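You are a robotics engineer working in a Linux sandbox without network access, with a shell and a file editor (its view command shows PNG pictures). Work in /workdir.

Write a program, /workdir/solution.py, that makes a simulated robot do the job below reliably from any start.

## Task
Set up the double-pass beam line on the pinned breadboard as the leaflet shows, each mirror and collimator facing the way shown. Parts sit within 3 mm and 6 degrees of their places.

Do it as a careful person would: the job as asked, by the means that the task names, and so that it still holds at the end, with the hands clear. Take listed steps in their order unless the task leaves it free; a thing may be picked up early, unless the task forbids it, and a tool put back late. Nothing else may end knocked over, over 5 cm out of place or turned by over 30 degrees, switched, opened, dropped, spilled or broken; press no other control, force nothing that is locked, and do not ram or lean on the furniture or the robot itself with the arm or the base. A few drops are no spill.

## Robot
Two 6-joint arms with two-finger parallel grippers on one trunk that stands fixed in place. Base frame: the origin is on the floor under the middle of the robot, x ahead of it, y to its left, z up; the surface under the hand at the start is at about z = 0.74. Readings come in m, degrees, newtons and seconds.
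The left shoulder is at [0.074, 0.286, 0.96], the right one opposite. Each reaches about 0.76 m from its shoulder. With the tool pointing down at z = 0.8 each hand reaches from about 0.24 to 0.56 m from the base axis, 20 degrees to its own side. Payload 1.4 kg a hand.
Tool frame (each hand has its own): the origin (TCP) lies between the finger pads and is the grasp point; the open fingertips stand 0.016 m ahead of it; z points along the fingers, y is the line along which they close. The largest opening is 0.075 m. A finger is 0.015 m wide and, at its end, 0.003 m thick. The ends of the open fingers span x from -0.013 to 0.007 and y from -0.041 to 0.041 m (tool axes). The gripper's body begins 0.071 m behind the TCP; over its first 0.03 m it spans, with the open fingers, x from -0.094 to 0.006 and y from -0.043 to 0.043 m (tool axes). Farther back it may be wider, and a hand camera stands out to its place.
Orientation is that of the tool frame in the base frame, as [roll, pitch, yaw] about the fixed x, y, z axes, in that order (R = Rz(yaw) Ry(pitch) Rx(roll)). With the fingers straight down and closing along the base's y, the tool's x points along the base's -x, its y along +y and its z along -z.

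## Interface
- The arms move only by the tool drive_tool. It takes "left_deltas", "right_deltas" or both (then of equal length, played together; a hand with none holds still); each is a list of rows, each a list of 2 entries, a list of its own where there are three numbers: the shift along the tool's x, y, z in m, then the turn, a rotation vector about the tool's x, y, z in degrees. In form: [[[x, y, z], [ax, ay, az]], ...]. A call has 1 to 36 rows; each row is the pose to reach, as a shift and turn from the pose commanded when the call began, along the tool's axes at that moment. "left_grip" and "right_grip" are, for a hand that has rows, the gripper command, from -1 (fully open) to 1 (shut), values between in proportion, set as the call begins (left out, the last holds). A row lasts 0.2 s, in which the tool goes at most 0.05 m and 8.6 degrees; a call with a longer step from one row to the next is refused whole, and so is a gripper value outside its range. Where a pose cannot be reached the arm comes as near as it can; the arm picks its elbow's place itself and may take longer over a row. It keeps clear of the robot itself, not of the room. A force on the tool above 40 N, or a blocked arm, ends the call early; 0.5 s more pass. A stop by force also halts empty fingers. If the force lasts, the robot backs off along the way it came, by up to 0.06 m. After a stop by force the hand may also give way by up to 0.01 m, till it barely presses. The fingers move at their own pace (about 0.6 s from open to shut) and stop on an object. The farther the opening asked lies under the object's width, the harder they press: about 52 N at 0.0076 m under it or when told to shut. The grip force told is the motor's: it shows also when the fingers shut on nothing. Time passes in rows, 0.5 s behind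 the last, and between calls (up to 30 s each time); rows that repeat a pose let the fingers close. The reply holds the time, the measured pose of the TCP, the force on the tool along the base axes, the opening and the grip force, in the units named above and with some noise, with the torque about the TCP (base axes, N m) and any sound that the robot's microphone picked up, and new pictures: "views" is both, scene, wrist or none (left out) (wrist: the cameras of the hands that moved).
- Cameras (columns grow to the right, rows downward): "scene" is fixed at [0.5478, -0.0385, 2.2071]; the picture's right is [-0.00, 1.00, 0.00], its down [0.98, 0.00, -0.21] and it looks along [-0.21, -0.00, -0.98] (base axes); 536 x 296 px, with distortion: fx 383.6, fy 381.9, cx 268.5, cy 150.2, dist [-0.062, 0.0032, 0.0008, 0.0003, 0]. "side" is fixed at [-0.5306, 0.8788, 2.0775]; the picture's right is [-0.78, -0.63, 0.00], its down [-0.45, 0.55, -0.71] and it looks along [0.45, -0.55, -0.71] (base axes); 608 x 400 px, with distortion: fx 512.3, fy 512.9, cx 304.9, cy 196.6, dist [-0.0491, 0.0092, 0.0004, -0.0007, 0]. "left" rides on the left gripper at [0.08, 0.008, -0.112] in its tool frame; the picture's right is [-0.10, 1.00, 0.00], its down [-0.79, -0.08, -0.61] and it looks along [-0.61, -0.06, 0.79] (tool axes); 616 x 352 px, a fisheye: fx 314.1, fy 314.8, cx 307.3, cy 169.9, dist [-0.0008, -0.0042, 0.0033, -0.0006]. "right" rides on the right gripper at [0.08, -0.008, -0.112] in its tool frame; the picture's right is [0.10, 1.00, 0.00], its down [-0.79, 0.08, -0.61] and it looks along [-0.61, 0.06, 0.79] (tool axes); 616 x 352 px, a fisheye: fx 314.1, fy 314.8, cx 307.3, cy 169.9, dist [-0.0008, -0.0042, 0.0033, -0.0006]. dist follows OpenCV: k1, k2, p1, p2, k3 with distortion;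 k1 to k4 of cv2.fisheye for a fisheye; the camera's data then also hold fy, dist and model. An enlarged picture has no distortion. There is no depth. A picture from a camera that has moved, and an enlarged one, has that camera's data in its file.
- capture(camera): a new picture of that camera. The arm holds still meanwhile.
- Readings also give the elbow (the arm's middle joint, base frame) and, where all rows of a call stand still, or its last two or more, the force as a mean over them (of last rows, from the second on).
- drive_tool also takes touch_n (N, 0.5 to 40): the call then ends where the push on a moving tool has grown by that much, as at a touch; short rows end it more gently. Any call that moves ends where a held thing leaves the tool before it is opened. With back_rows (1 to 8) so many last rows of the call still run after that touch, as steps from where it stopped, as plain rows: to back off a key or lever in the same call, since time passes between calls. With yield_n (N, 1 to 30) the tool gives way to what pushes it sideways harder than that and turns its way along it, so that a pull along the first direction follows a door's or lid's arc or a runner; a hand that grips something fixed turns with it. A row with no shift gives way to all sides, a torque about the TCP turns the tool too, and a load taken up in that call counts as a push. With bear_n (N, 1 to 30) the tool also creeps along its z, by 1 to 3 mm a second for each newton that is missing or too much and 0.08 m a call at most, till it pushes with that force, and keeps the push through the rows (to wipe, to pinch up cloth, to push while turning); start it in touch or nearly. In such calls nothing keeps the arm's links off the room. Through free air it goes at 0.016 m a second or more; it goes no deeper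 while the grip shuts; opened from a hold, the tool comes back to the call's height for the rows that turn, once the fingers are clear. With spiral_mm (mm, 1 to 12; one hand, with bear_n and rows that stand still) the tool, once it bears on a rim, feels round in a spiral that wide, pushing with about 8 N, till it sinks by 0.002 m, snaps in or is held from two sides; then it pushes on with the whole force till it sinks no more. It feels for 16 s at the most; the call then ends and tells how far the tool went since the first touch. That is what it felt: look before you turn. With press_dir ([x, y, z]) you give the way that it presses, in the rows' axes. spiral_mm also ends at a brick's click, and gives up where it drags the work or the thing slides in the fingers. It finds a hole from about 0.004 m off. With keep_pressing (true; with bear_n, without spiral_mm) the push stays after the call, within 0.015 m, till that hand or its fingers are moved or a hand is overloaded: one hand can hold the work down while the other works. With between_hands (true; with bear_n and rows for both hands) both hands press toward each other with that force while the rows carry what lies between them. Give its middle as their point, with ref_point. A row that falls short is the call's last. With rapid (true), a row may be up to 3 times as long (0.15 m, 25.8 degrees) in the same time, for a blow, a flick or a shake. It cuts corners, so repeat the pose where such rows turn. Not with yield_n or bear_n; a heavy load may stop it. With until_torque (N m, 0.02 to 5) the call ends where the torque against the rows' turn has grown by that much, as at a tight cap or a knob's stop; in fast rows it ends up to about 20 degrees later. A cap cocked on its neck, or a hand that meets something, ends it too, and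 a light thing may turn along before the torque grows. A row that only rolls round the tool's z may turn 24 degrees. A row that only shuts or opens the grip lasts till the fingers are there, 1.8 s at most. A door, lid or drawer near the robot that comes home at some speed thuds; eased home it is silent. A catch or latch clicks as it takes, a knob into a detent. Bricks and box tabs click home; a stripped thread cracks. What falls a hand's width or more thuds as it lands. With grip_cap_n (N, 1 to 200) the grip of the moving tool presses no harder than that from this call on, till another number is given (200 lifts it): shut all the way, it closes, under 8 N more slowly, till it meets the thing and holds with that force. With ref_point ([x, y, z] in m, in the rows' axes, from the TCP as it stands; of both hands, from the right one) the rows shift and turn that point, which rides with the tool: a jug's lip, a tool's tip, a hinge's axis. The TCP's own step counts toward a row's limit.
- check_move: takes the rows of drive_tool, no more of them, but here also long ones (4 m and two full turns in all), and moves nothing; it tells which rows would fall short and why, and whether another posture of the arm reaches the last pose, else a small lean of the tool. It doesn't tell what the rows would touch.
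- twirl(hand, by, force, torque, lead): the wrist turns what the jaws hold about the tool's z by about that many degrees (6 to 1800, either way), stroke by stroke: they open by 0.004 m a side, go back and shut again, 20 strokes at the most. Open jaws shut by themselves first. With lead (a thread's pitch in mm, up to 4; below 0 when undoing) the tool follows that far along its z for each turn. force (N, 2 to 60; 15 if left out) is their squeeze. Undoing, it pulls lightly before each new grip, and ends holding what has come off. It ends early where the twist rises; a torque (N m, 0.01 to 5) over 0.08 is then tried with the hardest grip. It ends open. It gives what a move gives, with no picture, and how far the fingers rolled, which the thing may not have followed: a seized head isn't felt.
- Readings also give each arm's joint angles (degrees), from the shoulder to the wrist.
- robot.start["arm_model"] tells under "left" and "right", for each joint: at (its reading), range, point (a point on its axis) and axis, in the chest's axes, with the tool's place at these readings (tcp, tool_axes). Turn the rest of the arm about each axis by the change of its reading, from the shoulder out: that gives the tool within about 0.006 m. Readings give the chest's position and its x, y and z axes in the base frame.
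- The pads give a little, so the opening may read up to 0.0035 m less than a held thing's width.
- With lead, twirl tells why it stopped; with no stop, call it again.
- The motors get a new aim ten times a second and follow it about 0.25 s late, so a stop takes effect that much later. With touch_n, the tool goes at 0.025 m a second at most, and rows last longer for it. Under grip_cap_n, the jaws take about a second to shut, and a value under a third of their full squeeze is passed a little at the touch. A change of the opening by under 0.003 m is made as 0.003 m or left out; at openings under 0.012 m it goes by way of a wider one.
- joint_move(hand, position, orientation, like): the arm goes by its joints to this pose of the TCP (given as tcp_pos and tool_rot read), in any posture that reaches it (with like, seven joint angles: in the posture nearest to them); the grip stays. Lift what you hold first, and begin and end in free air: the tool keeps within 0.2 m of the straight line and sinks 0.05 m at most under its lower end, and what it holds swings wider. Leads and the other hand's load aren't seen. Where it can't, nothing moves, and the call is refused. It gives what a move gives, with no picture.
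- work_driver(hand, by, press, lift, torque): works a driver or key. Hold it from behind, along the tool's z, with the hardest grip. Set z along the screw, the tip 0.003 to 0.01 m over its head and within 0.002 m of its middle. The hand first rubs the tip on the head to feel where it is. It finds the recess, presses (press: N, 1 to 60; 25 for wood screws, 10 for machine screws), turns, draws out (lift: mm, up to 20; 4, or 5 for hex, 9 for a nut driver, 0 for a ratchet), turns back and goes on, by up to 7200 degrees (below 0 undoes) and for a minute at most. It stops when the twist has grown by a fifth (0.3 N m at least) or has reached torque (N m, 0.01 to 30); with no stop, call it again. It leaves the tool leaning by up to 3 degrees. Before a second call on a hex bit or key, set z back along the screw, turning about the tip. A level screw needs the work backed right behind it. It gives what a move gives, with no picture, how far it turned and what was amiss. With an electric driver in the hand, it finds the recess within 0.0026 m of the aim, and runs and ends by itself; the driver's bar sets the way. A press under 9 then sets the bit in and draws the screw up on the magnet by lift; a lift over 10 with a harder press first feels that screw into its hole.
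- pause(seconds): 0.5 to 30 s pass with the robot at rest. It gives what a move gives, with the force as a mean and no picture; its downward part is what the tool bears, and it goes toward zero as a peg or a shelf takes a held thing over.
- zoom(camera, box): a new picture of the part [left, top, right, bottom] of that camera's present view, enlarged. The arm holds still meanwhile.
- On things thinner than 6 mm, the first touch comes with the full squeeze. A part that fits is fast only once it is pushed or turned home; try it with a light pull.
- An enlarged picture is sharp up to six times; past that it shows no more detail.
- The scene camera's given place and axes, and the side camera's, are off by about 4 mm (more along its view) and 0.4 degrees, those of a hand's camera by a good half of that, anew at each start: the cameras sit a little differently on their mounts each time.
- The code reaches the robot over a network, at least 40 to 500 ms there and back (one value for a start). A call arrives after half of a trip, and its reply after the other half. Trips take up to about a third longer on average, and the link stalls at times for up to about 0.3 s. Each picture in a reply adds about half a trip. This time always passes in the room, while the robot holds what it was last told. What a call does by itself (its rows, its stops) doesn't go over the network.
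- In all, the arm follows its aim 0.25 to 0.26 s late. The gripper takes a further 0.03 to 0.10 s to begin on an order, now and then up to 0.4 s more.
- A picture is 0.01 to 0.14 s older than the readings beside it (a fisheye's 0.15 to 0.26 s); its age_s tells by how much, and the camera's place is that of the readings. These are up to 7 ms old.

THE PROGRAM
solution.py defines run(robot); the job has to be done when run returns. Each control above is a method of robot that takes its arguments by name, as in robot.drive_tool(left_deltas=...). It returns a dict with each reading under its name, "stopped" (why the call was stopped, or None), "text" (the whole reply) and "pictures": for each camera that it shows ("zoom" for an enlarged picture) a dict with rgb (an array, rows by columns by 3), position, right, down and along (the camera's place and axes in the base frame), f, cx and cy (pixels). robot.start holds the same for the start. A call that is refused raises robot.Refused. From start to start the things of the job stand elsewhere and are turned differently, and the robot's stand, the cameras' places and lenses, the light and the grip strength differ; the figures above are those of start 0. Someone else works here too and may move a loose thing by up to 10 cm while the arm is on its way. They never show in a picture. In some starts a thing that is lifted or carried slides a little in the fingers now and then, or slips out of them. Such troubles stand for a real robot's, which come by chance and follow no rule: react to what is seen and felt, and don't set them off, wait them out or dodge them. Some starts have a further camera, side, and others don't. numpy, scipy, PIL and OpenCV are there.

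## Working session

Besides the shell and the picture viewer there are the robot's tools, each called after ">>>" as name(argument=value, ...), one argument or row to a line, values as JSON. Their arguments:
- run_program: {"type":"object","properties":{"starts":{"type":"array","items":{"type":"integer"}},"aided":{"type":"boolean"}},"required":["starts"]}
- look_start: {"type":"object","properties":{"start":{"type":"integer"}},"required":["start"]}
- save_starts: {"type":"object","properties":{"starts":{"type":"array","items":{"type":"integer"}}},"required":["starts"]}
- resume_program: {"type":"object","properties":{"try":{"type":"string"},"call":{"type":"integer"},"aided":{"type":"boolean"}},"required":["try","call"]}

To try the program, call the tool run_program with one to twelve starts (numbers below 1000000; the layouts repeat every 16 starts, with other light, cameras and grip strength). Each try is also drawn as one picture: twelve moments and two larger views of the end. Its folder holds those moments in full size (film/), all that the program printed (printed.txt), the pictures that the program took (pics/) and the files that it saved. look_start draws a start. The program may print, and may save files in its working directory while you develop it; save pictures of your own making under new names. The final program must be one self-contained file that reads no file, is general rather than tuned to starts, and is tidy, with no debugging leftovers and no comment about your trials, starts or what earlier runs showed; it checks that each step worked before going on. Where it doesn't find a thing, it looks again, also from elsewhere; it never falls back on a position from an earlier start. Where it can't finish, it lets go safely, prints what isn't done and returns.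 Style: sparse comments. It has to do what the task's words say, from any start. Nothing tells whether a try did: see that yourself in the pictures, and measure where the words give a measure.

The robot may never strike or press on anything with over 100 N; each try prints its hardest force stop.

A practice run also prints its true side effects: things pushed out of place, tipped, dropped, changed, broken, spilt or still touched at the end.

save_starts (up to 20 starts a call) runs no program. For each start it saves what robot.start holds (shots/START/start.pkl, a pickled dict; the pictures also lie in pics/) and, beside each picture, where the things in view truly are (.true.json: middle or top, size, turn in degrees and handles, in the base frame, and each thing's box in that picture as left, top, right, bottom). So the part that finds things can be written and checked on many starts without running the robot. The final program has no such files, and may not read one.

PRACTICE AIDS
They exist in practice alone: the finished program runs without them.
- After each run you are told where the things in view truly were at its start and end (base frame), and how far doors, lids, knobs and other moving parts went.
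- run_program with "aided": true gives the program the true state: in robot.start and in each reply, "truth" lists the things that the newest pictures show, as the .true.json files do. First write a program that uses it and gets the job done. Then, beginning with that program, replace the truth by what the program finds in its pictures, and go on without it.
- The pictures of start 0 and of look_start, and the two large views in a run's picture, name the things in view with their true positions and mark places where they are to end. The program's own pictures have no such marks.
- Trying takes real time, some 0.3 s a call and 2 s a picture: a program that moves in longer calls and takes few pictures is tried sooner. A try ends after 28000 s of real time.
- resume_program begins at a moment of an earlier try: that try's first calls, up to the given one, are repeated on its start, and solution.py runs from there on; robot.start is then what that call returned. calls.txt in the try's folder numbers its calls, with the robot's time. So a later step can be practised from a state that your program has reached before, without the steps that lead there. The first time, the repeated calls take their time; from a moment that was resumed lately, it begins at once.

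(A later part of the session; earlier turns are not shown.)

```bash
cd /workdir && ls -la . src dev runs && cat build.py && cat src/p1_geom.py
```

```text
.:
total 19620
drwxr-xr-x  8 agent agent    4096 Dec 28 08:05 .
drwxr-xr-x 22 root  root     4096 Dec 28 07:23 ..
-rw-r--r--  1 agent agent     204 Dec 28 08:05 build.py
drwxr-xr-x  3 agent agent    4096 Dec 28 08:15 dev
-rw-r--r--  1 agent agent     663 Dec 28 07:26 lay.py
-rw-r--r--  1 agent agent 3708191 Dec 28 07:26 m_left.png
-rw-r--r--  1 agent agent 3427715 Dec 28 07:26 m_right.png
-rw-r--r--  1 agent agent 3507582 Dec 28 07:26 m_scene.png
-rw-r--r--  1 agent agent 3543635 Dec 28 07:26 m_side.png
drwxr-xr-x  2 agent agent    4096 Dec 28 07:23 pics
drwxr-xr-x 15 agent agent    4096 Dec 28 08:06 runs
drwxr-xr-x 18 agent agent    4096 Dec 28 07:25 shots
-rw-r--r--  1 agent agent    1282 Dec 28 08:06 solution.py
drwxr-xr-x  2 agent agent    4096 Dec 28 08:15 src
drwxr-xr-x  3 agent agent    4096 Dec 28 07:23 start0
-rw-r--r--  1 agent agent 1266688 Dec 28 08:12 v.png
-rw-r--r--  1 agent agent  359502 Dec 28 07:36 v2.png
-rw-r--r--  1 agent agent 4216200 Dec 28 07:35 v3.png

dev:
total 1152
drwxr-xr-x 3 agent agent   4096 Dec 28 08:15 .
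drwxr-xr-x 8 agent agent   4096 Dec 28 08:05 ..
drwxr-xr-x 2 agent agent   4096 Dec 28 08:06 __pycache__
-rw-r--r-- 1 agent agent   1848 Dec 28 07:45 an1.py
-rw-r--r-- 1 agent agent    905 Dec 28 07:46 an2.py
-rw-r--r-- 1 agent agent   2697 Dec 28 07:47 an3.py
-rw-r--r-- 1 agent agent   1223 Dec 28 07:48 an4.py
-rw-r--r-- 1 agent agent   1626 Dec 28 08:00 an5.py
-rw-r--r-- 1 agent agent   1242 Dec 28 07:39 bT.pkl
-rw-r--r-- 1 agent agent   3223 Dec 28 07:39 bboard.py
-rw-r--r-- 1 agent agent   2317 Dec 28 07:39 bundle.py
-rw-r--r-- 1 agent agent 263171 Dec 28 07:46 cal_007_start0.pkl
-rw-r--r-- 1 agent agent 262961 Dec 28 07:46 cal_007_start10.pkl
-rw-r--r-- 1 agent agent 239083 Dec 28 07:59 cal_009_start0.pkl
-rw-r--r-- 1 agent agent 239035 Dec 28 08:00 cal_009_start10.pkl
-rw-r--r-- 1 agent agent   6623 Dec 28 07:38 core0.py
-rw-r--r-- 1 agent agent   1202 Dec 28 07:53 fing.py
-rw-r--r-- 1 agent agent   2630 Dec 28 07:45 hx.py
-rw-r--r-- 1 agent agent   2503 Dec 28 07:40 kin.py
-rw-r--r-- 1 agent agent    892 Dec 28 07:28 kin0.py
-rw-r--r-- 1 agent agent   2991 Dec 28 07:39 mod0.py
-rw-r--r-- 1 agent agent    635 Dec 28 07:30 mont.py
-rw-r--r-- 1 agent agent    937 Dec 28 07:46 plot.py
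-rw-r--r-- 1 agent agent   1191 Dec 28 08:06 rec.py
-rw-r--r-- 1 agent agent  44995 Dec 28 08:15 sol.py
-rw-r--r-- 1 agent agent    479 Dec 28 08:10 t1.py
-rw-r--r-- 1 agent agent    748 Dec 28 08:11 t2.py
-rw-r--r-- 1 agent agent    922 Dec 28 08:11 t3.py
-rw-r--r-- 1 agent agent    190 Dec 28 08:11 t4.py
-rw-r--r-- 1 agent agent   1919 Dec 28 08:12 t5.py
-rw-r--r-- 1 agent agent   2337 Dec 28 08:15 t6.py
-rw-r--r-- 1 agent agent   1408 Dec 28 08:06 truth.py
-rw-r--r-- 1 agent agent    987 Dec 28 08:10 viz.py

runs:
total 60
drwxr-xr-x 15 agent agent 4096 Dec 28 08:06 .
drwxr-xr-x  8 agent agent 4096 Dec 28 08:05 ..
drwxr-xr-x  3 agent agent 4096 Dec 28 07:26 002_start1
drwxr-xr-x  4 agent agent 4096 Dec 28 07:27 003_start6
drwxr-xr-x  4 agent agent 4096 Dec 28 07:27 004_start6
drwxr-xr-x  4 agent agent 4096 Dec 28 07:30 005_start0
drwxr-xr-x  4 agent agent 4096 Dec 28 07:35 006_start0
drwxr-xr-x  4 agent agent 4096 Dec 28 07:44 007_start0
drwxr-xr-x  4 agent agent 4096 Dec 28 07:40 007_start1
drwxr-xr-x  4 agent agent 4096 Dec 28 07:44 007_start10
drwxr-xr-x  4 agent agent 4096 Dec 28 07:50 008_start7
drwxr-xr-x  4 agent agent 4096 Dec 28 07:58 009_start0
drwxr-xr-x  4 agent agent 4096 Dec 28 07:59 009_start10
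drwxr-xr-x  4 agent agent 4096 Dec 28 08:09 010_start0
drwxr-xr-x  4 agent agent 4096 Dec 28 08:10 010_start6

src:
total 60
drwxr-xr-x 2 agent agent  4096 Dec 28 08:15 .
drwxr-xr-x 8 agent agent  4096 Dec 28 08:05 ..
-rw-r--r-- 1 agent agent  7002 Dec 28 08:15 p1_geom.py
-rw-r--r-- 1 agent agent  8650 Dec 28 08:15 p2_models.py
-rw-r--r-- 1 agent agent 11971 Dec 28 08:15 p3_arm.py
-rw-r--r-- 1 agent agent  7466 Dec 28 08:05 p4_vision.py
-rw-r--r-- 1 agent agent  6606 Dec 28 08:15 p5_plan.py
-rw-r--r-- 1 agent agent  3300 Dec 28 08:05 p6_job.py
import sys,glob
src=''.join(open(f).read() for f in sorted(glob.glob('/workdir/src/p*.py')))
open('/workdir/dev/sol.py','w').write(src)
if 'final' in sys.argv: open('/workdir/solution.py','w').write(src)
"""Sets up the double-pass beam line on the pinned breadboard.

Lengths are in mm, angles in degrees. The world frame is the board's: its origin lies in the
middle of the board's top, x points away from the robot and y to the robot's left.
"""
from functools import cache, cached_property
from itertools import product

import cv2
import numpy as np
from scipy.spatial import ConvexHull
from scipy.spatial.transform import Rotation

RAD = np.pi / 180
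TABLE = -10.0


class Trouble(Exception):
    """A step did not work."""


# ---------------------------------------------------------------- geometry

def pose(R=np.eye(3), p=(0, 0, 0)):
    T = np.eye(4)
    T[:3, :3], T[:3, 3] = R, p
    return T


def shift(x=0, y=0, z=0):
    return pose(p=(x, y, z))


def turn(axis, angle):
    """Turn about x, y or z; takes arrays of angles too."""
    a = np.asarray(angle) * RAD
    i, j = {'x': (1, 2), 'y': (2, 0), 'z': (0, 1)}[axis]
    T = np.tile(np.eye(4), a.shape + (1, 1))
    T[..., i, i] = T[..., j, j] = np.cos(a)
    T[..., j, i] = np.sin(a)
    T[..., i, j] = -np.sin(a)
    return T


inv = np.linalg.inv


def apply(T, P):
    return np.asarray(P, float) @ T[:3, :3].T + T[:3, 3]


def apply_each(poses, P):
    return P @ poses[:, :3, :3].transpose(0, 2, 1) + poses[:, None, :3, 3]


def twist(x):
    return pose(Rotation.from_rotvec(x[3:], degrees=True).as_matrix(), x[:3])


def untwist(T):
    return np.concatenate([T[..., :3, 3], Rotation.from_matrix(T[..., :3, :3]).as_rotvec(degrees=True)], -1)


def norm(v):
    return np.linalg.norm(v, axis=-1)


def unit(v):
    return v / (norm(v)[..., None] + 1e-12)


def heading(T):
    return np.arctan2(T[1, 0], T[0, 0]) / RAD


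def spread(*sigmas):
    return np.diag(np.square(np.array(sigmas, float)))


def thin_out(points, gap):
    return points[np.unique(np.round(points / gap), axis=0, return_index=True)[1]]


def tool_down(yaw=0, lean=0, roll=0):
    return turn('z', yaw) @ turn('y', -lean) @ turn('x', roll) @ turn('y', 180)


def block(x0, x1, y0, y1, z0, z1, corner=0, bevel=0):
    levels = [(z0, 0), (z1 - bevel, 0), (z1, bevel)] if bevel else [(z0, 0), (z1, 0)]
    points = []
    for z, k in levels:
        c = corner + 0.41 * k if corner else k
        for x, sx in ((x0, 1), (x1, -1)):
            for y, sy in ((min(y0, y1), 1), (max(y0, y1), -1)):
                points += [(x + sx * c, y + sy * k, z), (x + sx * k, y + sy * c, z)]
    return np.unique(np.array(points, float), axis=0)


def ring(axis, level, u, v, radius, n=24):
    t = np.arange(n) * 2 * np.pi / n
    return np.insert(np.c_[u + radius * np.cos(t), v + radius * np.sin(t)], axis, level, axis=1)


def rod(axis, start, end, u, v, radius, n=24):
    return np.vstack([ring(axis, level, u, v, radius, n) for level in (start, end)])


def disc(axis, level, u, v, radius, facing):
    return ring(axis, level, u, v, radius), np.eye(3)[axis] * facing


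class Body:
    """Convex solids, with discs and lines drawn on them."""
    OUTLINE, CREASE, LINE, RED_LINE = range(4)

    def __init__(self, solids, discs=(), lines=(), step=1.2):
        self.hulls = [ConvexHull(points) for points in solids]
        self.planes = [np.unique(hull.equations.round(6), axis=0) for hull in self.hulls]
        self.corners = np.vstack(solids)
        self.centre = (self.corners.min(0) + self.corners.max(0)) / 2
        self.radius = norm(self.corners - self.centre).max()
        self.discs, self.lines, self.step = discs, lines, step

    @cached_property
    def edges(self):
        """Points along all edges: place, direction, the normals on both sides, kind."""
        found, up = [], np.array([0, 0, 1.0])
        for hull in self.hulls:
            normals = hull.equations[:, :3]
            for f, (triangle, others) in enumerate(zip(hull.simplices, hull.neighbors)):
                for m, g in enumerate(others):
                    cos = normals[f] @ normals[g]
                    if g > f and cos < 0.9999:
                        a, b = hull.points[np.delete(triangle, m)]
                        found.append((a, b, normals[f], normals[g], self.CREASE if cos < 0.85 else self.OUTLINE))
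        for points, normal in self.discs:
            found += [(a, b, normal, normal, self.CREASE) for a, b in zip(points, np.roll(points, 1, 0))]
        found += [(np.r_[a, 0.0], np.r_[b, 0.0], up, up, kind) for a, b, kind in self.lines]
        rows = []
        for a, b, *rest in found:
            n = max(1, round(norm(b - a) / self.step))
            if norm(b - a) > 0.5:
                rows += [(a + (b - a) * (k + 0.5) / n, unit(b - a), *rest) for k in range(n)]
        return [np.array(column) for column in zip(*rows)]

    @cached_property
    def skin(self):
        """Points about 3 mm apart all over the surface."""
        points = []
        for hull in self.hulls:
            for a, b, c in hull.points[hull.simplices]:
                n = int(max(norm(b - a), norm(c - a), norm(c - b)) / 3) + 1
                points += [a + ((b - a) * i + (c - a) * j) / n for i in range(n + 1) for j in range(n + 1 - i)]
        return thin_out(np.array(points), 2.5)

    def distance(self, P):
        """A lower bound of the points' distance, negative inside."""
        return np.min([(P @ planes[:, :3].T + planes[:, 3]).max(-1) for planes in self.planes], 0)

    def crossings(self, P, Q, grow=0.0):
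        """For each solid, where the lines from P (0) to Q (1) enter and leave it."""
        for planes in self.planes:
            a = P @ planes[:, :3].T + planes[:, 3] - grow
            b = Q @ planes[:, :3].T + planes[:, 3] - grow
            t = a / (a - b + 1e-12)
            enter = np.where(a > 0, np.where(b > 0, 2, t), 0).max(-1)
            yield enter, np.where((a <= 0) & (b > 0), t, 1).min(-1)

    def blocks(self, P, Q, grow=0.0):
        """Which of the lines from P to Q pass through the body."""
        D = Q - P
        t = np.clip(((self.centre - P) * D).sum(1) / ((D * D).sum(1) + 1e-9), 0, 1)
        near = np.flatnonzero(norm(P + t[:, None] * D - self.centre) < self.radius + 2 * max(grow, 0))
        hit = np.zeros(len(P), bool)
        if len(near):
            for enter, leave in self.crossings(P[near], Q if Q.ndim == 1 else Q[near], grow):
                hit[near] |= enter < leave
        return hit

    def seen_edges(self, eye):
        P, D, left, right, kind = self.edges
        ray = unit(eye - P)
        a, b = (ray * left).sum(1), (ray * right).sum(1)
        outline = (a > 0) != (b > 0)
        k = np.flatnonzero(outline | ((kind != self.OUTLINE) & (a > 0.15) & (b > 0.15)))
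        k = k[~self.blocks(P[k], eye, -0.15)]
        return P[k], D[k], np.where(outline[k], self.OUTLINE, kind[k])


def hidden(P, eye, covers):
    """Which points are hidden from the eye by covers, given as (body, pose, margin)."""
    out = np.zeros(len(P), bool)
    for body, T, margin in covers:
        back = inv(T)
        out |= body.blocks(apply(back, P), apply(back, eye), margin)
    return out
```

```bash
cd /workdir && cat src/p2_models.py
```

```text
# ---------------------------------------------------------------- the hand, the bench and the parts

def finger_piece(*levels):
    return np.array([(x, y, z) for z, far, thick in levels for x in (7.5, far) for y in (0, thick)], float)


FINGER_PIECES = [finger_piece((16, -5, 2.5), (-12, -31, 6.5)),
                 finger_piece((-12, -31, 6.5), (-34, -54, 15.5)),
                 finger_piece((-34, -54, 15.5), (-45, -94, 20), (-55, -94, 24), (-71, -94, 24))]
FINGERS = {side: Body([piece * (1, side, 1) for piece in FINGER_PIECES]) for side in (1, -1)}
PALM = Body([block(-94, 9, -52, 52, -101, -68), block(-80, -8, -36, 36, -200, -101)])
CAMERA = Body([block(62, 102, -26, 26, -138, -94), block(-8, 80, -16, 16, -160, -110)])


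def hand_bodies(opening):
    return [(FINGERS[side], shift(y=side * opening / 2)) for side in (1, -1)] + [(PALM, np.eye(4))]


@cache
def hand_points(opening):
    points = [apply(T, np.vstack([body.corners, thin_out(body.skin, 20)]))
              for body, T in hand_bodies(opening) + [(CAMERA, np.eye(4))]]
    return np.vstack(points)


# The leaflet's plan: what stands where, and how it is turned.
FAR_ROW = ['input collimator', 'isolator', 'holder', 'splitter', 'modulator', 'holder', 'holder', 'iris', 'end mirror']
STATIONS = [(name, shift(43, 168 - 42 * k) @ turn('z', -90)) for k, name in enumerate(FAR_ROW)] + [
    ('folding mirror', shift(-43, 42) @ turn('z', -90)), ('holder', shift(-43, -21) @ turn('z', -90)),
    ('shutter', shift(-43, -84) @ turn('z', -90)), ('output collimator', shift(-43, -168) @ turn('z', 90))]
PINNED = len(STATIONS)
HOLDER_OF = {'red frame': 2, 'blue frame': 5, 'yellow frame': 6, 'green frame': 10}
STATIONS += [(name, STATIONS[k][1] @ shift(z=8)) for name, k in HOLDER_OF.items()]
BEAM = [((43, 166), (43, -166)), ((-43, 40), (-43, -166)), ((40, 42), (-40, 42))]
PIN_HEIGHT, POST_HEIGHT, RACK_FLOOR = 7.4, 26.0, -4.0


def board_lines():
    lines = [(a, b, Body.RED_LINE) for a, b in BEAM]
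    for _, T in STATIONS[:PINNED]:
        x, y = T[:2, 3]
        for s in (1, -1):
            lines.append(((x - 26, y + s * 12.86), (x + 26, y + s * 12.86), Body.LINE))
            lines.append(((x + s * 27.86, y - 11), (x + s * 27.86, y + 11), Body.LINE))
    return lines


BOARD = Body([block(-79, 79, -194, 194, TABLE, 0)], lines=board_lines(), step=3.5)
BENCH = Body([block(-255, 410, -365, 400, -60, TABLE)])
# Kept clear of: the bench, the board with its pins, the cable kit at its left, the wall.
FIXTURES = Body([block(-2000, 2000, -2000, 2000, -500, TABLE), block(-79, 79, -194, 194, TABLE, PIN_HEIGHT),
                 block(0, 140, 385, 1200, TABLE, 45), block(-260, 0, 405, 1200, TABLE, 5),
                 block(-400, 600, -1500, -440, TABLE, 60), block(400, 900, -2000, 2000, TABLE, 2000)])
LEAFLET_SLOPE = 28
LEAFLET_PICTURES = [[(-193, 27), (-10, 27), (-10, 102), (-193, 102)], [(192, 62), (36, 26), (7, 68), (165, 102)]]


def leaflet_stand(half_width):
    return Body([np.array([(x, y, z) for y in (-half_width, half_width)
                           for x, z in ((0, 0), (140, 265), (200, 265), (200, 0))], float)])


class Kind:
    """A kind of part: its painted solids, and the pairs of faces (direction, from, to) it can be held by."""

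    def __init__(self, solids, discs, pinches, twofold=True, base=True):
        if base:
            solids = solids + [(block(-12, 12, -27, 27, 0, 8), 'metal')]
            discs = discs + [disc(2, 8, 0, s * 21.5, 2.5, 1) for s in (1, -1)]
        self.body = Body([points for points, _ in solids], discs)
        self.paints, self.pinches, self.twofold = [paint for _, paint in solids], pinches, twofold

    @cached_property
    def grasps(self):
        """Tool poses in the part's frame, with the widths held and a cost for each."""
        grid = np.arange(-50.0, 51)
        x, z = np.meshgrid(grid, grid)
        inside = np.minimum(np.minimum(7.5 - x, 16 - z), (x + 5 + 0.93 * (16 - z)) * 0.73)
        pad, bulk = ((inside > 2) & (z > -14)).astype(np.float32), (inside > -3).astype(np.float32)
        found = []
        for direction, low, high, price in self.pinches:
            A = turn('z', direction - 90) @ shift(0, (low + high) / 2, 25)
            P, Q = (apply(A, np.stack([x, 0 * x + y, z], -1)) for y in (-50, 50))
            spans = list(self.body.crossings(P, Q))
            front = np.max([np.where(a < b, 50 - 100 * a, -50) for a, b in spans], 0) - (high - low) / 2
            back = np.max([np.where(a < b, 100 * b - 50, -50) for a, b in spans], 0) - (high - low) / 2
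            maps = np.float32([(abs(front) < 0.35) & (abs(back) < 0.35), np.maximum(front, back) > 0.5,
                               np.maximum(front, back) > -(high - low) / 2])
            for yaw, lean in product((0, 180), range(-174, 181, 6)):
                R = tool_down(yaw, lean)
                M = R[:3:2, :3:2]
                face, knobs, matter = (cv2.warpAffine(m, np.c_[M, 50 - M @ (50, 50)], (101, 101),
                                                      flags=cv2.INTER_LINEAR | cv2.WARP_INVERSE_MAP) for m in maps)
                area, struck, covered = (cv2.filter2D(m, -1, k, borderType=cv2.BORDER_CONSTANT)
                                         for m, k in ((face, pad), (knobs, bulk), (matter, bulk)))
                cost = 2 * (1 - np.minimum(area, 160) / 160) ** 2 + covered / 900 + 0.004 * abs(x)
                cost[(struck > 0.5) | (area < 25) | (covered > 750)] = np.inf
                i = np.unravel_index(cost.argmin(), cost.shape)
                if np.isfinite(cost[i]):
                    found.append((A @ R @ shift(x[i], 0, z[i]), high - low, cost[i] + price))
        return [np.array(column) for column in zip(*found)]


def both_faces(level, height, radius):
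    return [disc(0, s * (level + 0.2), 0, height, radius, s) for s in (1, -1)]


def square_pinches(x, y, price=0.2):
    return [(0, -x, x, 0), (90, -y, y, price)]


def collimator(paint):
    return Kind([(block(-7, 7, -15, 15, 8, 46, 1.5, 0.8), paint), (rod(0, -16, -7, 0, 30, 4, 12), None),
                 (rod(0, -20, -16, 0, 30, 2.7, 12), None)], [disc(0, 7.2, 0, 30, 5, 1)], square_pinches(7, 15), False)


def mirror(paint, angle):
    solids = [(block(-4, 5, -14, 14, 8, 46, 2, 1.3), paint), (rod(0, -5.45, -4, 0, 30, 10.4, 32), None)]
    solids += [(rod(0, 5, 15.8, -9 * s, 30 + 11 * s, 4, 10), None) for s in (1, -1)]
    return Kind([(apply(turn('z', angle), points), colour) for points, colour in solids], [],
                [(angle, -5.45, 5, 0), (angle + 90, -14, 14, 0)], False)


def posts(foot, top):
    return [block(-7, 7, 13.55 * s, 17.3 * s, foot, top) for s in (1, -1)] + [
        block(*sorted((3.35 * k, 7 * k)), 9.5 * s, 13.55 * s, foot, top) for s in (1, -1) for k in (1, -1)]


def frame(paint):
    outline = [(-13, 0), (13, 0), (13, 44), (9, 48), (-9, 48), (-13, 44)]
    return Kind([(np.array([(x, *p) for x in (-3, 3) for p in outline], float), paint)], both_faces(3, 22, 7.3),
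                square_pinches(3, 13, 0.5), base=False)


KINDS = {
    'input collimator': collimator('teal'),
    'output collimator': collimator('blue'),
    'end mirror': mirror('red', 0),
    'folding mirror': mirror('metal', 225),
    'shutter': Kind([(block(-6.5, 6.5, -15, 15, 8, 46, 1.3, 0.8), 'orange')], both_faces(6.5, 30, 3.5),
                    square_pinches(6.5, 15)),
    'modulator': Kind([(block(-12, 12, -15, 15, 8, 44, 1.5, 0.9), 'purple'), (rod(2, 44, 52, 0, 0, 3.4, 12), None)],
                      both_faces(12, 30, 2), square_pinches(12, 15)),
    'isolator': Kind([(rod(0, -13.9, 13.9, 0, 30, 14, 32), 'gold'), (block(-11.3, 11.3, -12, 12, 8, 21, 1), 'black')],
                     both_faces(13.9, 30, 2.5), square_pinches(13.9, 14, 0.5)),
    'splitter': Kind([(block(-12, 12, -15, 15, 40, 44.6, 1.2), 'metal'), (block(-10, 10, -10, 10, 20, 40, 0.6), None),
                      (block(-11.5, 11.5, -15, 15, 8, 20, 1.5), 'black')], [], square_pinches(12, 15)),
    'iris': Kind([(rod(0, -3.4, 3.4, 0, 30, 15, 32), 'black'), (block(-3.4, 3.4, -6, 6, 8, 17, 0.8), 'black'),
                  (rod(2, 42, 54, 0, 0, 1.5, 8), None)], both_faces(3.4, 30, 8), square_pinches(3.4, 15, 1.5)),
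    'holder': Kind([(points, 'black') for points in posts(8, 34)], [], square_pinches(7, 17.3)),
    **{name: frame(name.split()[0]) for name in HOLDER_OF},
}
RACK_POSTS = Body(posts(0, 16))


class Part:
    def __init__(self, name, T, score=1.0):
        self.name, self.kind, self.T, self.score = name, KINDS[name], T, score
        self.station, self.failures = None, 0

    @property
    def middle(self):
        return apply(self.T, self.kind.body.centre)
```

```bash
cd /workdir && cat src/p3_arm.py
```

```text
# ---------------------------------------------------------------- the arms

UPPER_ARM, FOREARM, FOREARM_RISE, WRIST = 264.0, 245.0, 60.0, 74.0
TOOL = pose([[0, 0, 1], [0, 1, 0], [-1, 0, 0]], (166.3, 0, -44))
JOINT_LOW = np.array([-110, -45, 2, -88, 20, -118.0])
JOINT_HIGH = np.array([110, 118, 170, 88, 160, 118.0])
LINK_MASSES = [(1, 1.4, (0, 0, 132)), (2, 1.0, (122, 0, 30)), (3, 0.45, (37, 0, 0)), (4, 0.35, (0, 0, 0)),
               (5, 0.7, (76, 0, -19))]
ARRIVAL, BACK_OFF = np.array([1, 1, 1, -1, 1, 1]), np.array([1, 1, 1, 1.5, 1.5, 1.5])
# Calibration: joint offsets, sag per N m, gear play, the camera's mount, the arm's stand.
CAL_START = np.r_[np.zeros(6), 0, 0.04, 0.1, 0.3, 0.3, 0.3, -0.26, -0.07, -0.05, -0.05, -0.15, -0.1, np.zeros(12)]
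CAL_SPREAD = np.r_[[2.5] * 6, 0.01, 0.05, 0.1, 0.3, 0.4, 0.4, [0.1] * 6, 2.5, 2.5, 2.5, 0.25, 0.25, 0.25,
                   40, 40, 8, 0.7, 0.7, 3]


def links(side, q):
    """The frames after each joint, in the robot's frame."""
    q = np.asarray(q, float)
    steps = [shift(60, 300 * side, 960) @ turn('z', -side * q[..., 0]),
             shift(20) @ turn('y', q[..., 1]),
             shift(z=UPPER_ARM) @ turn('y', q[..., 2] - 90),
             shift(FOREARM, 0, FOREARM_RISE) @ turn('y', q[..., 3]),
             shift(WRIST) @ turn('z', side * (q[..., 4] - 90)),
             turn('x', -side * q[..., 5])]
    for k in range(1, 6):
        steps[k] = steps[k - 1] @ steps[k]
    return steps


def forward(side, q):
    return links(side, q)[5] @ TOOL


def backward(side, T):
    """Joint angles for tool poses, and how much further the arm could stretch."""
    x, z = T[..., :3, 0], T[..., :3, 2]
    w = (T @ inv(TOOL))[..., :3, 3] - (60, 300 * side, 960)
    out = unit(w * (1, 1, 0))
    across = np.cross((0, 0, 1), out)
    sideways = (z * across).sum(-1)
    ahead = unit(z - sideways[..., None] * across)
    w = w - 20 * out - WRIST * ahead
    r, h = (w * out).sum(-1), w[..., 2]
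    d, fore = np.hypot(r, h), np.hypot(FOREARM, FOREARM_RISE)
    shoulder = np.pi / 2 - np.arctan2(h, r) - np.arccos(
        np.clip((UPPER_ARM ** 2 + d * d - fore ** 2) / (2 * UPPER_ARM * d), -1, 1))
    elbow = np.arctan2(FOREARM_RISE, FOREARM) + np.arccos(
        np.clip((d * d - UPPER_ARM ** 2 - fore ** 2) / (2 * UPPER_ARM * fore), -1, 1))
    pitch = np.arctan2(-ahead[..., 2], (ahead * out).sum(-1))
    x0 = np.cross(across, ahead)
    q = [-side * np.arctan2(out[..., 1], out[..., 0]), shoulder, elbow, pitch - shoulder - elbow + np.pi / 2,
         np.pi / 2 + side * np.arcsin(np.clip(sideways, -1, 1)),
         -side * np.arctan2((x * np.cross(z, x0)).sum(-1), (x * x0).sum(-1))]
    return np.stack(q, -1) / RAD, UPPER_ARM + fore - d


def gravity_torque(side, q):
    frames = links(side, q)
    axes = [0 * frames[0][..., :3, 2]] + [F[..., :3, 1] for F in frames[1:4]] + [
        side * frames[4][..., :3, 2], -side * frames[5][..., :3, 0]]
    torque = np.zeros(np.shape(q))
    for k, mass, place in LINK_MASSES:
        centre = (frames[k] @ np.r_[place, 1.0])[..., :3]
        for j in range(1, k + 1):
            lever = (centre - frames[j][..., :3, 3]) / 1000
            torque[..., j] += (axes[j] * np.cross(lever, (0, 0, -9.81 * mass))).sum(-1)
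    return torque


def picture_pose(picture):
    u, _, vt = np.linalg.svd(np.array([picture['right'], picture['down'], picture['along']], float).T)
    return pose(u @ vt, np.array(picture['position']) * 1000)


class Arm:
    """One arm, steered joint by joint so that the joints' friction can be allowed for."""

    def __init__(self, robot, name, stand):
        self.robot, self.name, self.stand = robot, name, stand
        self.side = 1 if name == 'left' else -1
        self.cal, self.cal_cov, self.sightings = CAL_START.copy(), np.diag(CAL_SPREAD ** 2), []
        # How far the command must lead a joint that moves up (first row) or down.
        self.lead = np.array([[0.7, 1.4, 1.1, 1.45, 1.35, 1.0], [-0.7, -2.3, -1.1, -1.45, -1.35, -1.0]])
        self.lens = robot.start['pictures'][name]
        self.mount = inv(self.read_pose(robot.start)) @ picture_pose(self.lens)
        self.command = backward(self.side, self.read_pose(robot.start))[0]
        self.take(robot.start)

    def read_pose(self, reply):
        R = Rotation.from_euler('xyz', reply[self.name + '_tool_rot'], degrees=True).as_matrix()
        return pose(R, np.array(reply[self.name + '_tcp_pos']) * 1000)

    def take(self, reply):
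        self.read = backward(self.side, self.read_pose(reply))[0]
        self.strain = np.tanh((self.command - self.read) / 0.4)
        self.opening = reply[self.name + '_width'] * 1000

    @property
    def q(self):
        return self.read + self.cal[12:18] * self.strain

    def tool(self, q=None, cal=None):
        """Where the tool truly is at these joint angles."""
        q, cal = self.q if q is None else q, self.cal if cal is None else cal
        true = q + cal[:6] + cal[6:12] * gravity_torque(self.side, q)
        return twist(cal[24:]) @ self.stand @ forward(self.side, true)

    @property
    def eye(self):
        return self.mount @ twist(self.cal[18:24])

    def solve(self, T):
        """Joint angles that truly bring the tool to T, and the room left to the arm's limits."""
        true, stretch = backward(self.side, inv(twist(self.cal[24:]) @ self.stand) @ T)
        q = true - self.cal[:6]
        for _ in range(2):
            q = true - self.cal[:6] - self.cal[6:12] * gravity_torque(self.side, q)
        return q, np.minimum(self.room(q), stretch)

    @staticmethod
    def room(q):
        bend = (q[..., 2] * RAD - np.arctan2(FOREARM_RISE, FOREARM)).clip(0)
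        stretch = (UPPER_ARM + np.hypot(FOREARM, FOREARM_RISE)) * (1 - np.cos(bend / 2))
        return np.minimum(stretch, 1.5 * np.minimum(q - JOINT_LOW, JOINT_HIGH - q).min(-1))

    def board_errors(self, cal, sightings):
        read, strain, seen = (np.array([s[k] for s in sightings]) for k in range(3))
        return untwist(self.tool(read + cal[12:18] * strain, cal) @ self.mount @ twist(cal[18:24]) @ seen)

    def board_slopes(self, sightings):
        errors = self.board_errors(self.cal, sightings)
        steps = np.eye(len(self.cal)) * 1e-3
        return errors, np.stack([self.board_errors(self.cal + s, sightings) - errors for s in steps], -1) / 1e-3

    def board_doubt(self):
        """Covariance of the board's pose as this arm would see it now."""
        J = self.board_slopes([(self.read, self.strain, inv(self.tool() @ self.eye))])[1][0]
        return J @ self.cal_cov @ J.T + J[:, :6] @ J[:, :6].T * 0.15 ** 2

    def learn(self, seen, cov):
        """Calibrates the arm anew with one more sighting of the board (its pose in the camera's frame)."""
        self.sightings.append((self.read, self.strain, seen, cov))
        for _ in range(3):
            errors, J = self.board_slopes(self.sightings)
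            noise = np.array([s[3] for s in self.sightings]) + J[..., :6] @ J[..., :6].transpose(0, 2, 1) * 0.05 ** 2
            W = inv(noise + spread(0.2, 0.2, 0.2, 0.03, 0.03, 0.03))
            misfit = np.einsum('ni,nij,nj->n', errors, W, errors)
            W /= (1 + misfit / max(20, 3 * np.median(misfit)))[:, None, None]
            JW = J.transpose(0, 2, 1) @ W
            self.cal_cov = inv((JW @ J).sum(0) + np.diag(CAL_SPREAD ** -2))
            pull = (JW @ errors[..., None]).sum(0)[:, 0] + (self.cal - CAL_START) / CAL_SPREAD ** 2
            self.cal = self.cal - self.cal_cov @ pull

    def jump(self, q):
        """An absolute move in free air; afterwards the commanded pose is known."""
        T = forward(self.side, q)
        reply = self.robot.joint_move(hand=self.name, position=(T[:3, 3] / 1000).tolist(),
                                      orientation=Rotation.from_matrix(T[:3, :3]).as_euler('xyz', degrees=True).tolist())
        self.command = np.array(q, float)
        self.take(reply)

    def send(self, commands, opening=None):
        rows, last = [], self.command
        for q in commands:
            step = untwist(inv(forward(self.side, last)) @ forward(self.side, q))
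            n = int(max(norm(step[:3]) / 46, norm(step[3:]) / 8)) + 1
            rows += [last + (q - last) * (k + 1) / n for k in range(n)]
            last = q
        grip = {} if opening is None else {self.name + '_grip': float(np.clip(1 - opening / 37.5, -1, 1))}
        for first in range(0, len(rows), 36):
            batch = np.array(rows[first:first + 36])
            deltas = untwist(inv(forward(self.side, self.command)) @ forward(self.side, batch))
            deltas = [[(d[:3] / 1000).tolist(), d[3:].tolist()] for d in deltas]
            reply = self.robot.drive_tool(**{self.name + '_deltas': deltas}, **grip)
            self.command = batch[-1]
            self.take(reply)
            if reply['stopped']:
                self.command = self.read
                raise Trouble(f'the {self.name} arm was stopped: {reply["stopped"]}')

    def follow(self, path, opening=None):
        """Moves through joint angles, a row each. Joints at rest are left slack in their friction."""
        commands, last, slack = [], self.q, self.lead.mean(0)
        lead = slack
        for q in path:
            change = q - last
            new = np.where(change > 0.004, self.lead[0], np.where(change < -0.004, self.lead[1], lead))
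            if np.any(new != lead):
                commands.append(last + new)
            commands.append(q + new)
            last, lead = q, new
        self.send(commands + [commands[-1]] * 3 + [last + slack], opening)

    def line(self, start, end, pace=1.0):
        """A smooth joint-space path."""
        poses = forward(self.side, np.linspace(start, end, 9))
        steps = untwist(inv(poses[:-1]) @ poses[1:])
        n = int(max(norm(steps[:, :3]).sum() / 28, norm(steps[:, 3:]).sum() / 5) / pace) + 2
        return list(start + (end - start) * (0.5 - 0.5 * np.cos(np.pi * np.arange(1, n + 1) / n))[:, None])

    def above(self, q, height):
        """Joint angles that hold the fingertips higher, by the shoulder and the wrist alone."""
        tip = np.array([0, 0, 16.0])
        goal, q, free = apply(self.tool(q), tip) + (0, 0, height), q.copy(), np.eye(6)[[1, 3]]
        for _ in range(3):
            here, *moved = apply_each(self.tool(np.vstack([q, q + 0.1 * free])), tip[None])[:, 0]
            q += np.linalg.lstsq((moved - here).T / 0.1, goal - here, rcond=None)[0] @ free
        return q

    def lower(self, q, height):
        """From above, comes straight down to these joint angles, every joint arriving from a fixed side."""
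        top = self.above(q, height)
        back = top - ARRIVAL * BACK_OFF
        self.follow(self.line(self.q, back) + list(np.linspace(back, top, 6)[1:]) + self.line(top, q, 0.35))
        error = self.q - q
        self.lead[(ARRIVAL < 0).astype(int), range(6)] -= 0.6 * error * (abs(error) < 1)

    def rise(self, height):
        self.follow(self.line(self.q, self.above(self.q, height), 0.4))

    def grip(self, opening):
        self.send([self.command] * 2, opening)

    def look(self, size, point=None):
        """An enlarged picture, size px wide, round a point or else ahead of the fingers."""
        camera, lens = self.tool() @ self.eye, self.lens
        shape = np.array(lens['rgb'].shape[1::-1])
        centre = np.array([lens['cx'], 0])
        if point is not None:
            ray = unit(apply(inv(camera), point))
            centre = (lens['cx'], lens['cy']) + lens['f'] * np.arccos(ray[2]) * unit(ray[:2])
        corner = np.clip(centre - size / 2, 0, shape - size).round().astype(int)
        picture = self.robot.zoom(camera=self.name, box=[*corner.tolist(), *(corner + size).tolist()])
        margin = 1.5 + 1.5 * np.sqrt(self.cal_cov[18:21, 18:21].diagonal().max())
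        hand = [(body, self.tool() @ T, margin) for body, T in hand_bodies(self.opening)]
        return View(picture['pictures']['zoom'], camera, hand)
```

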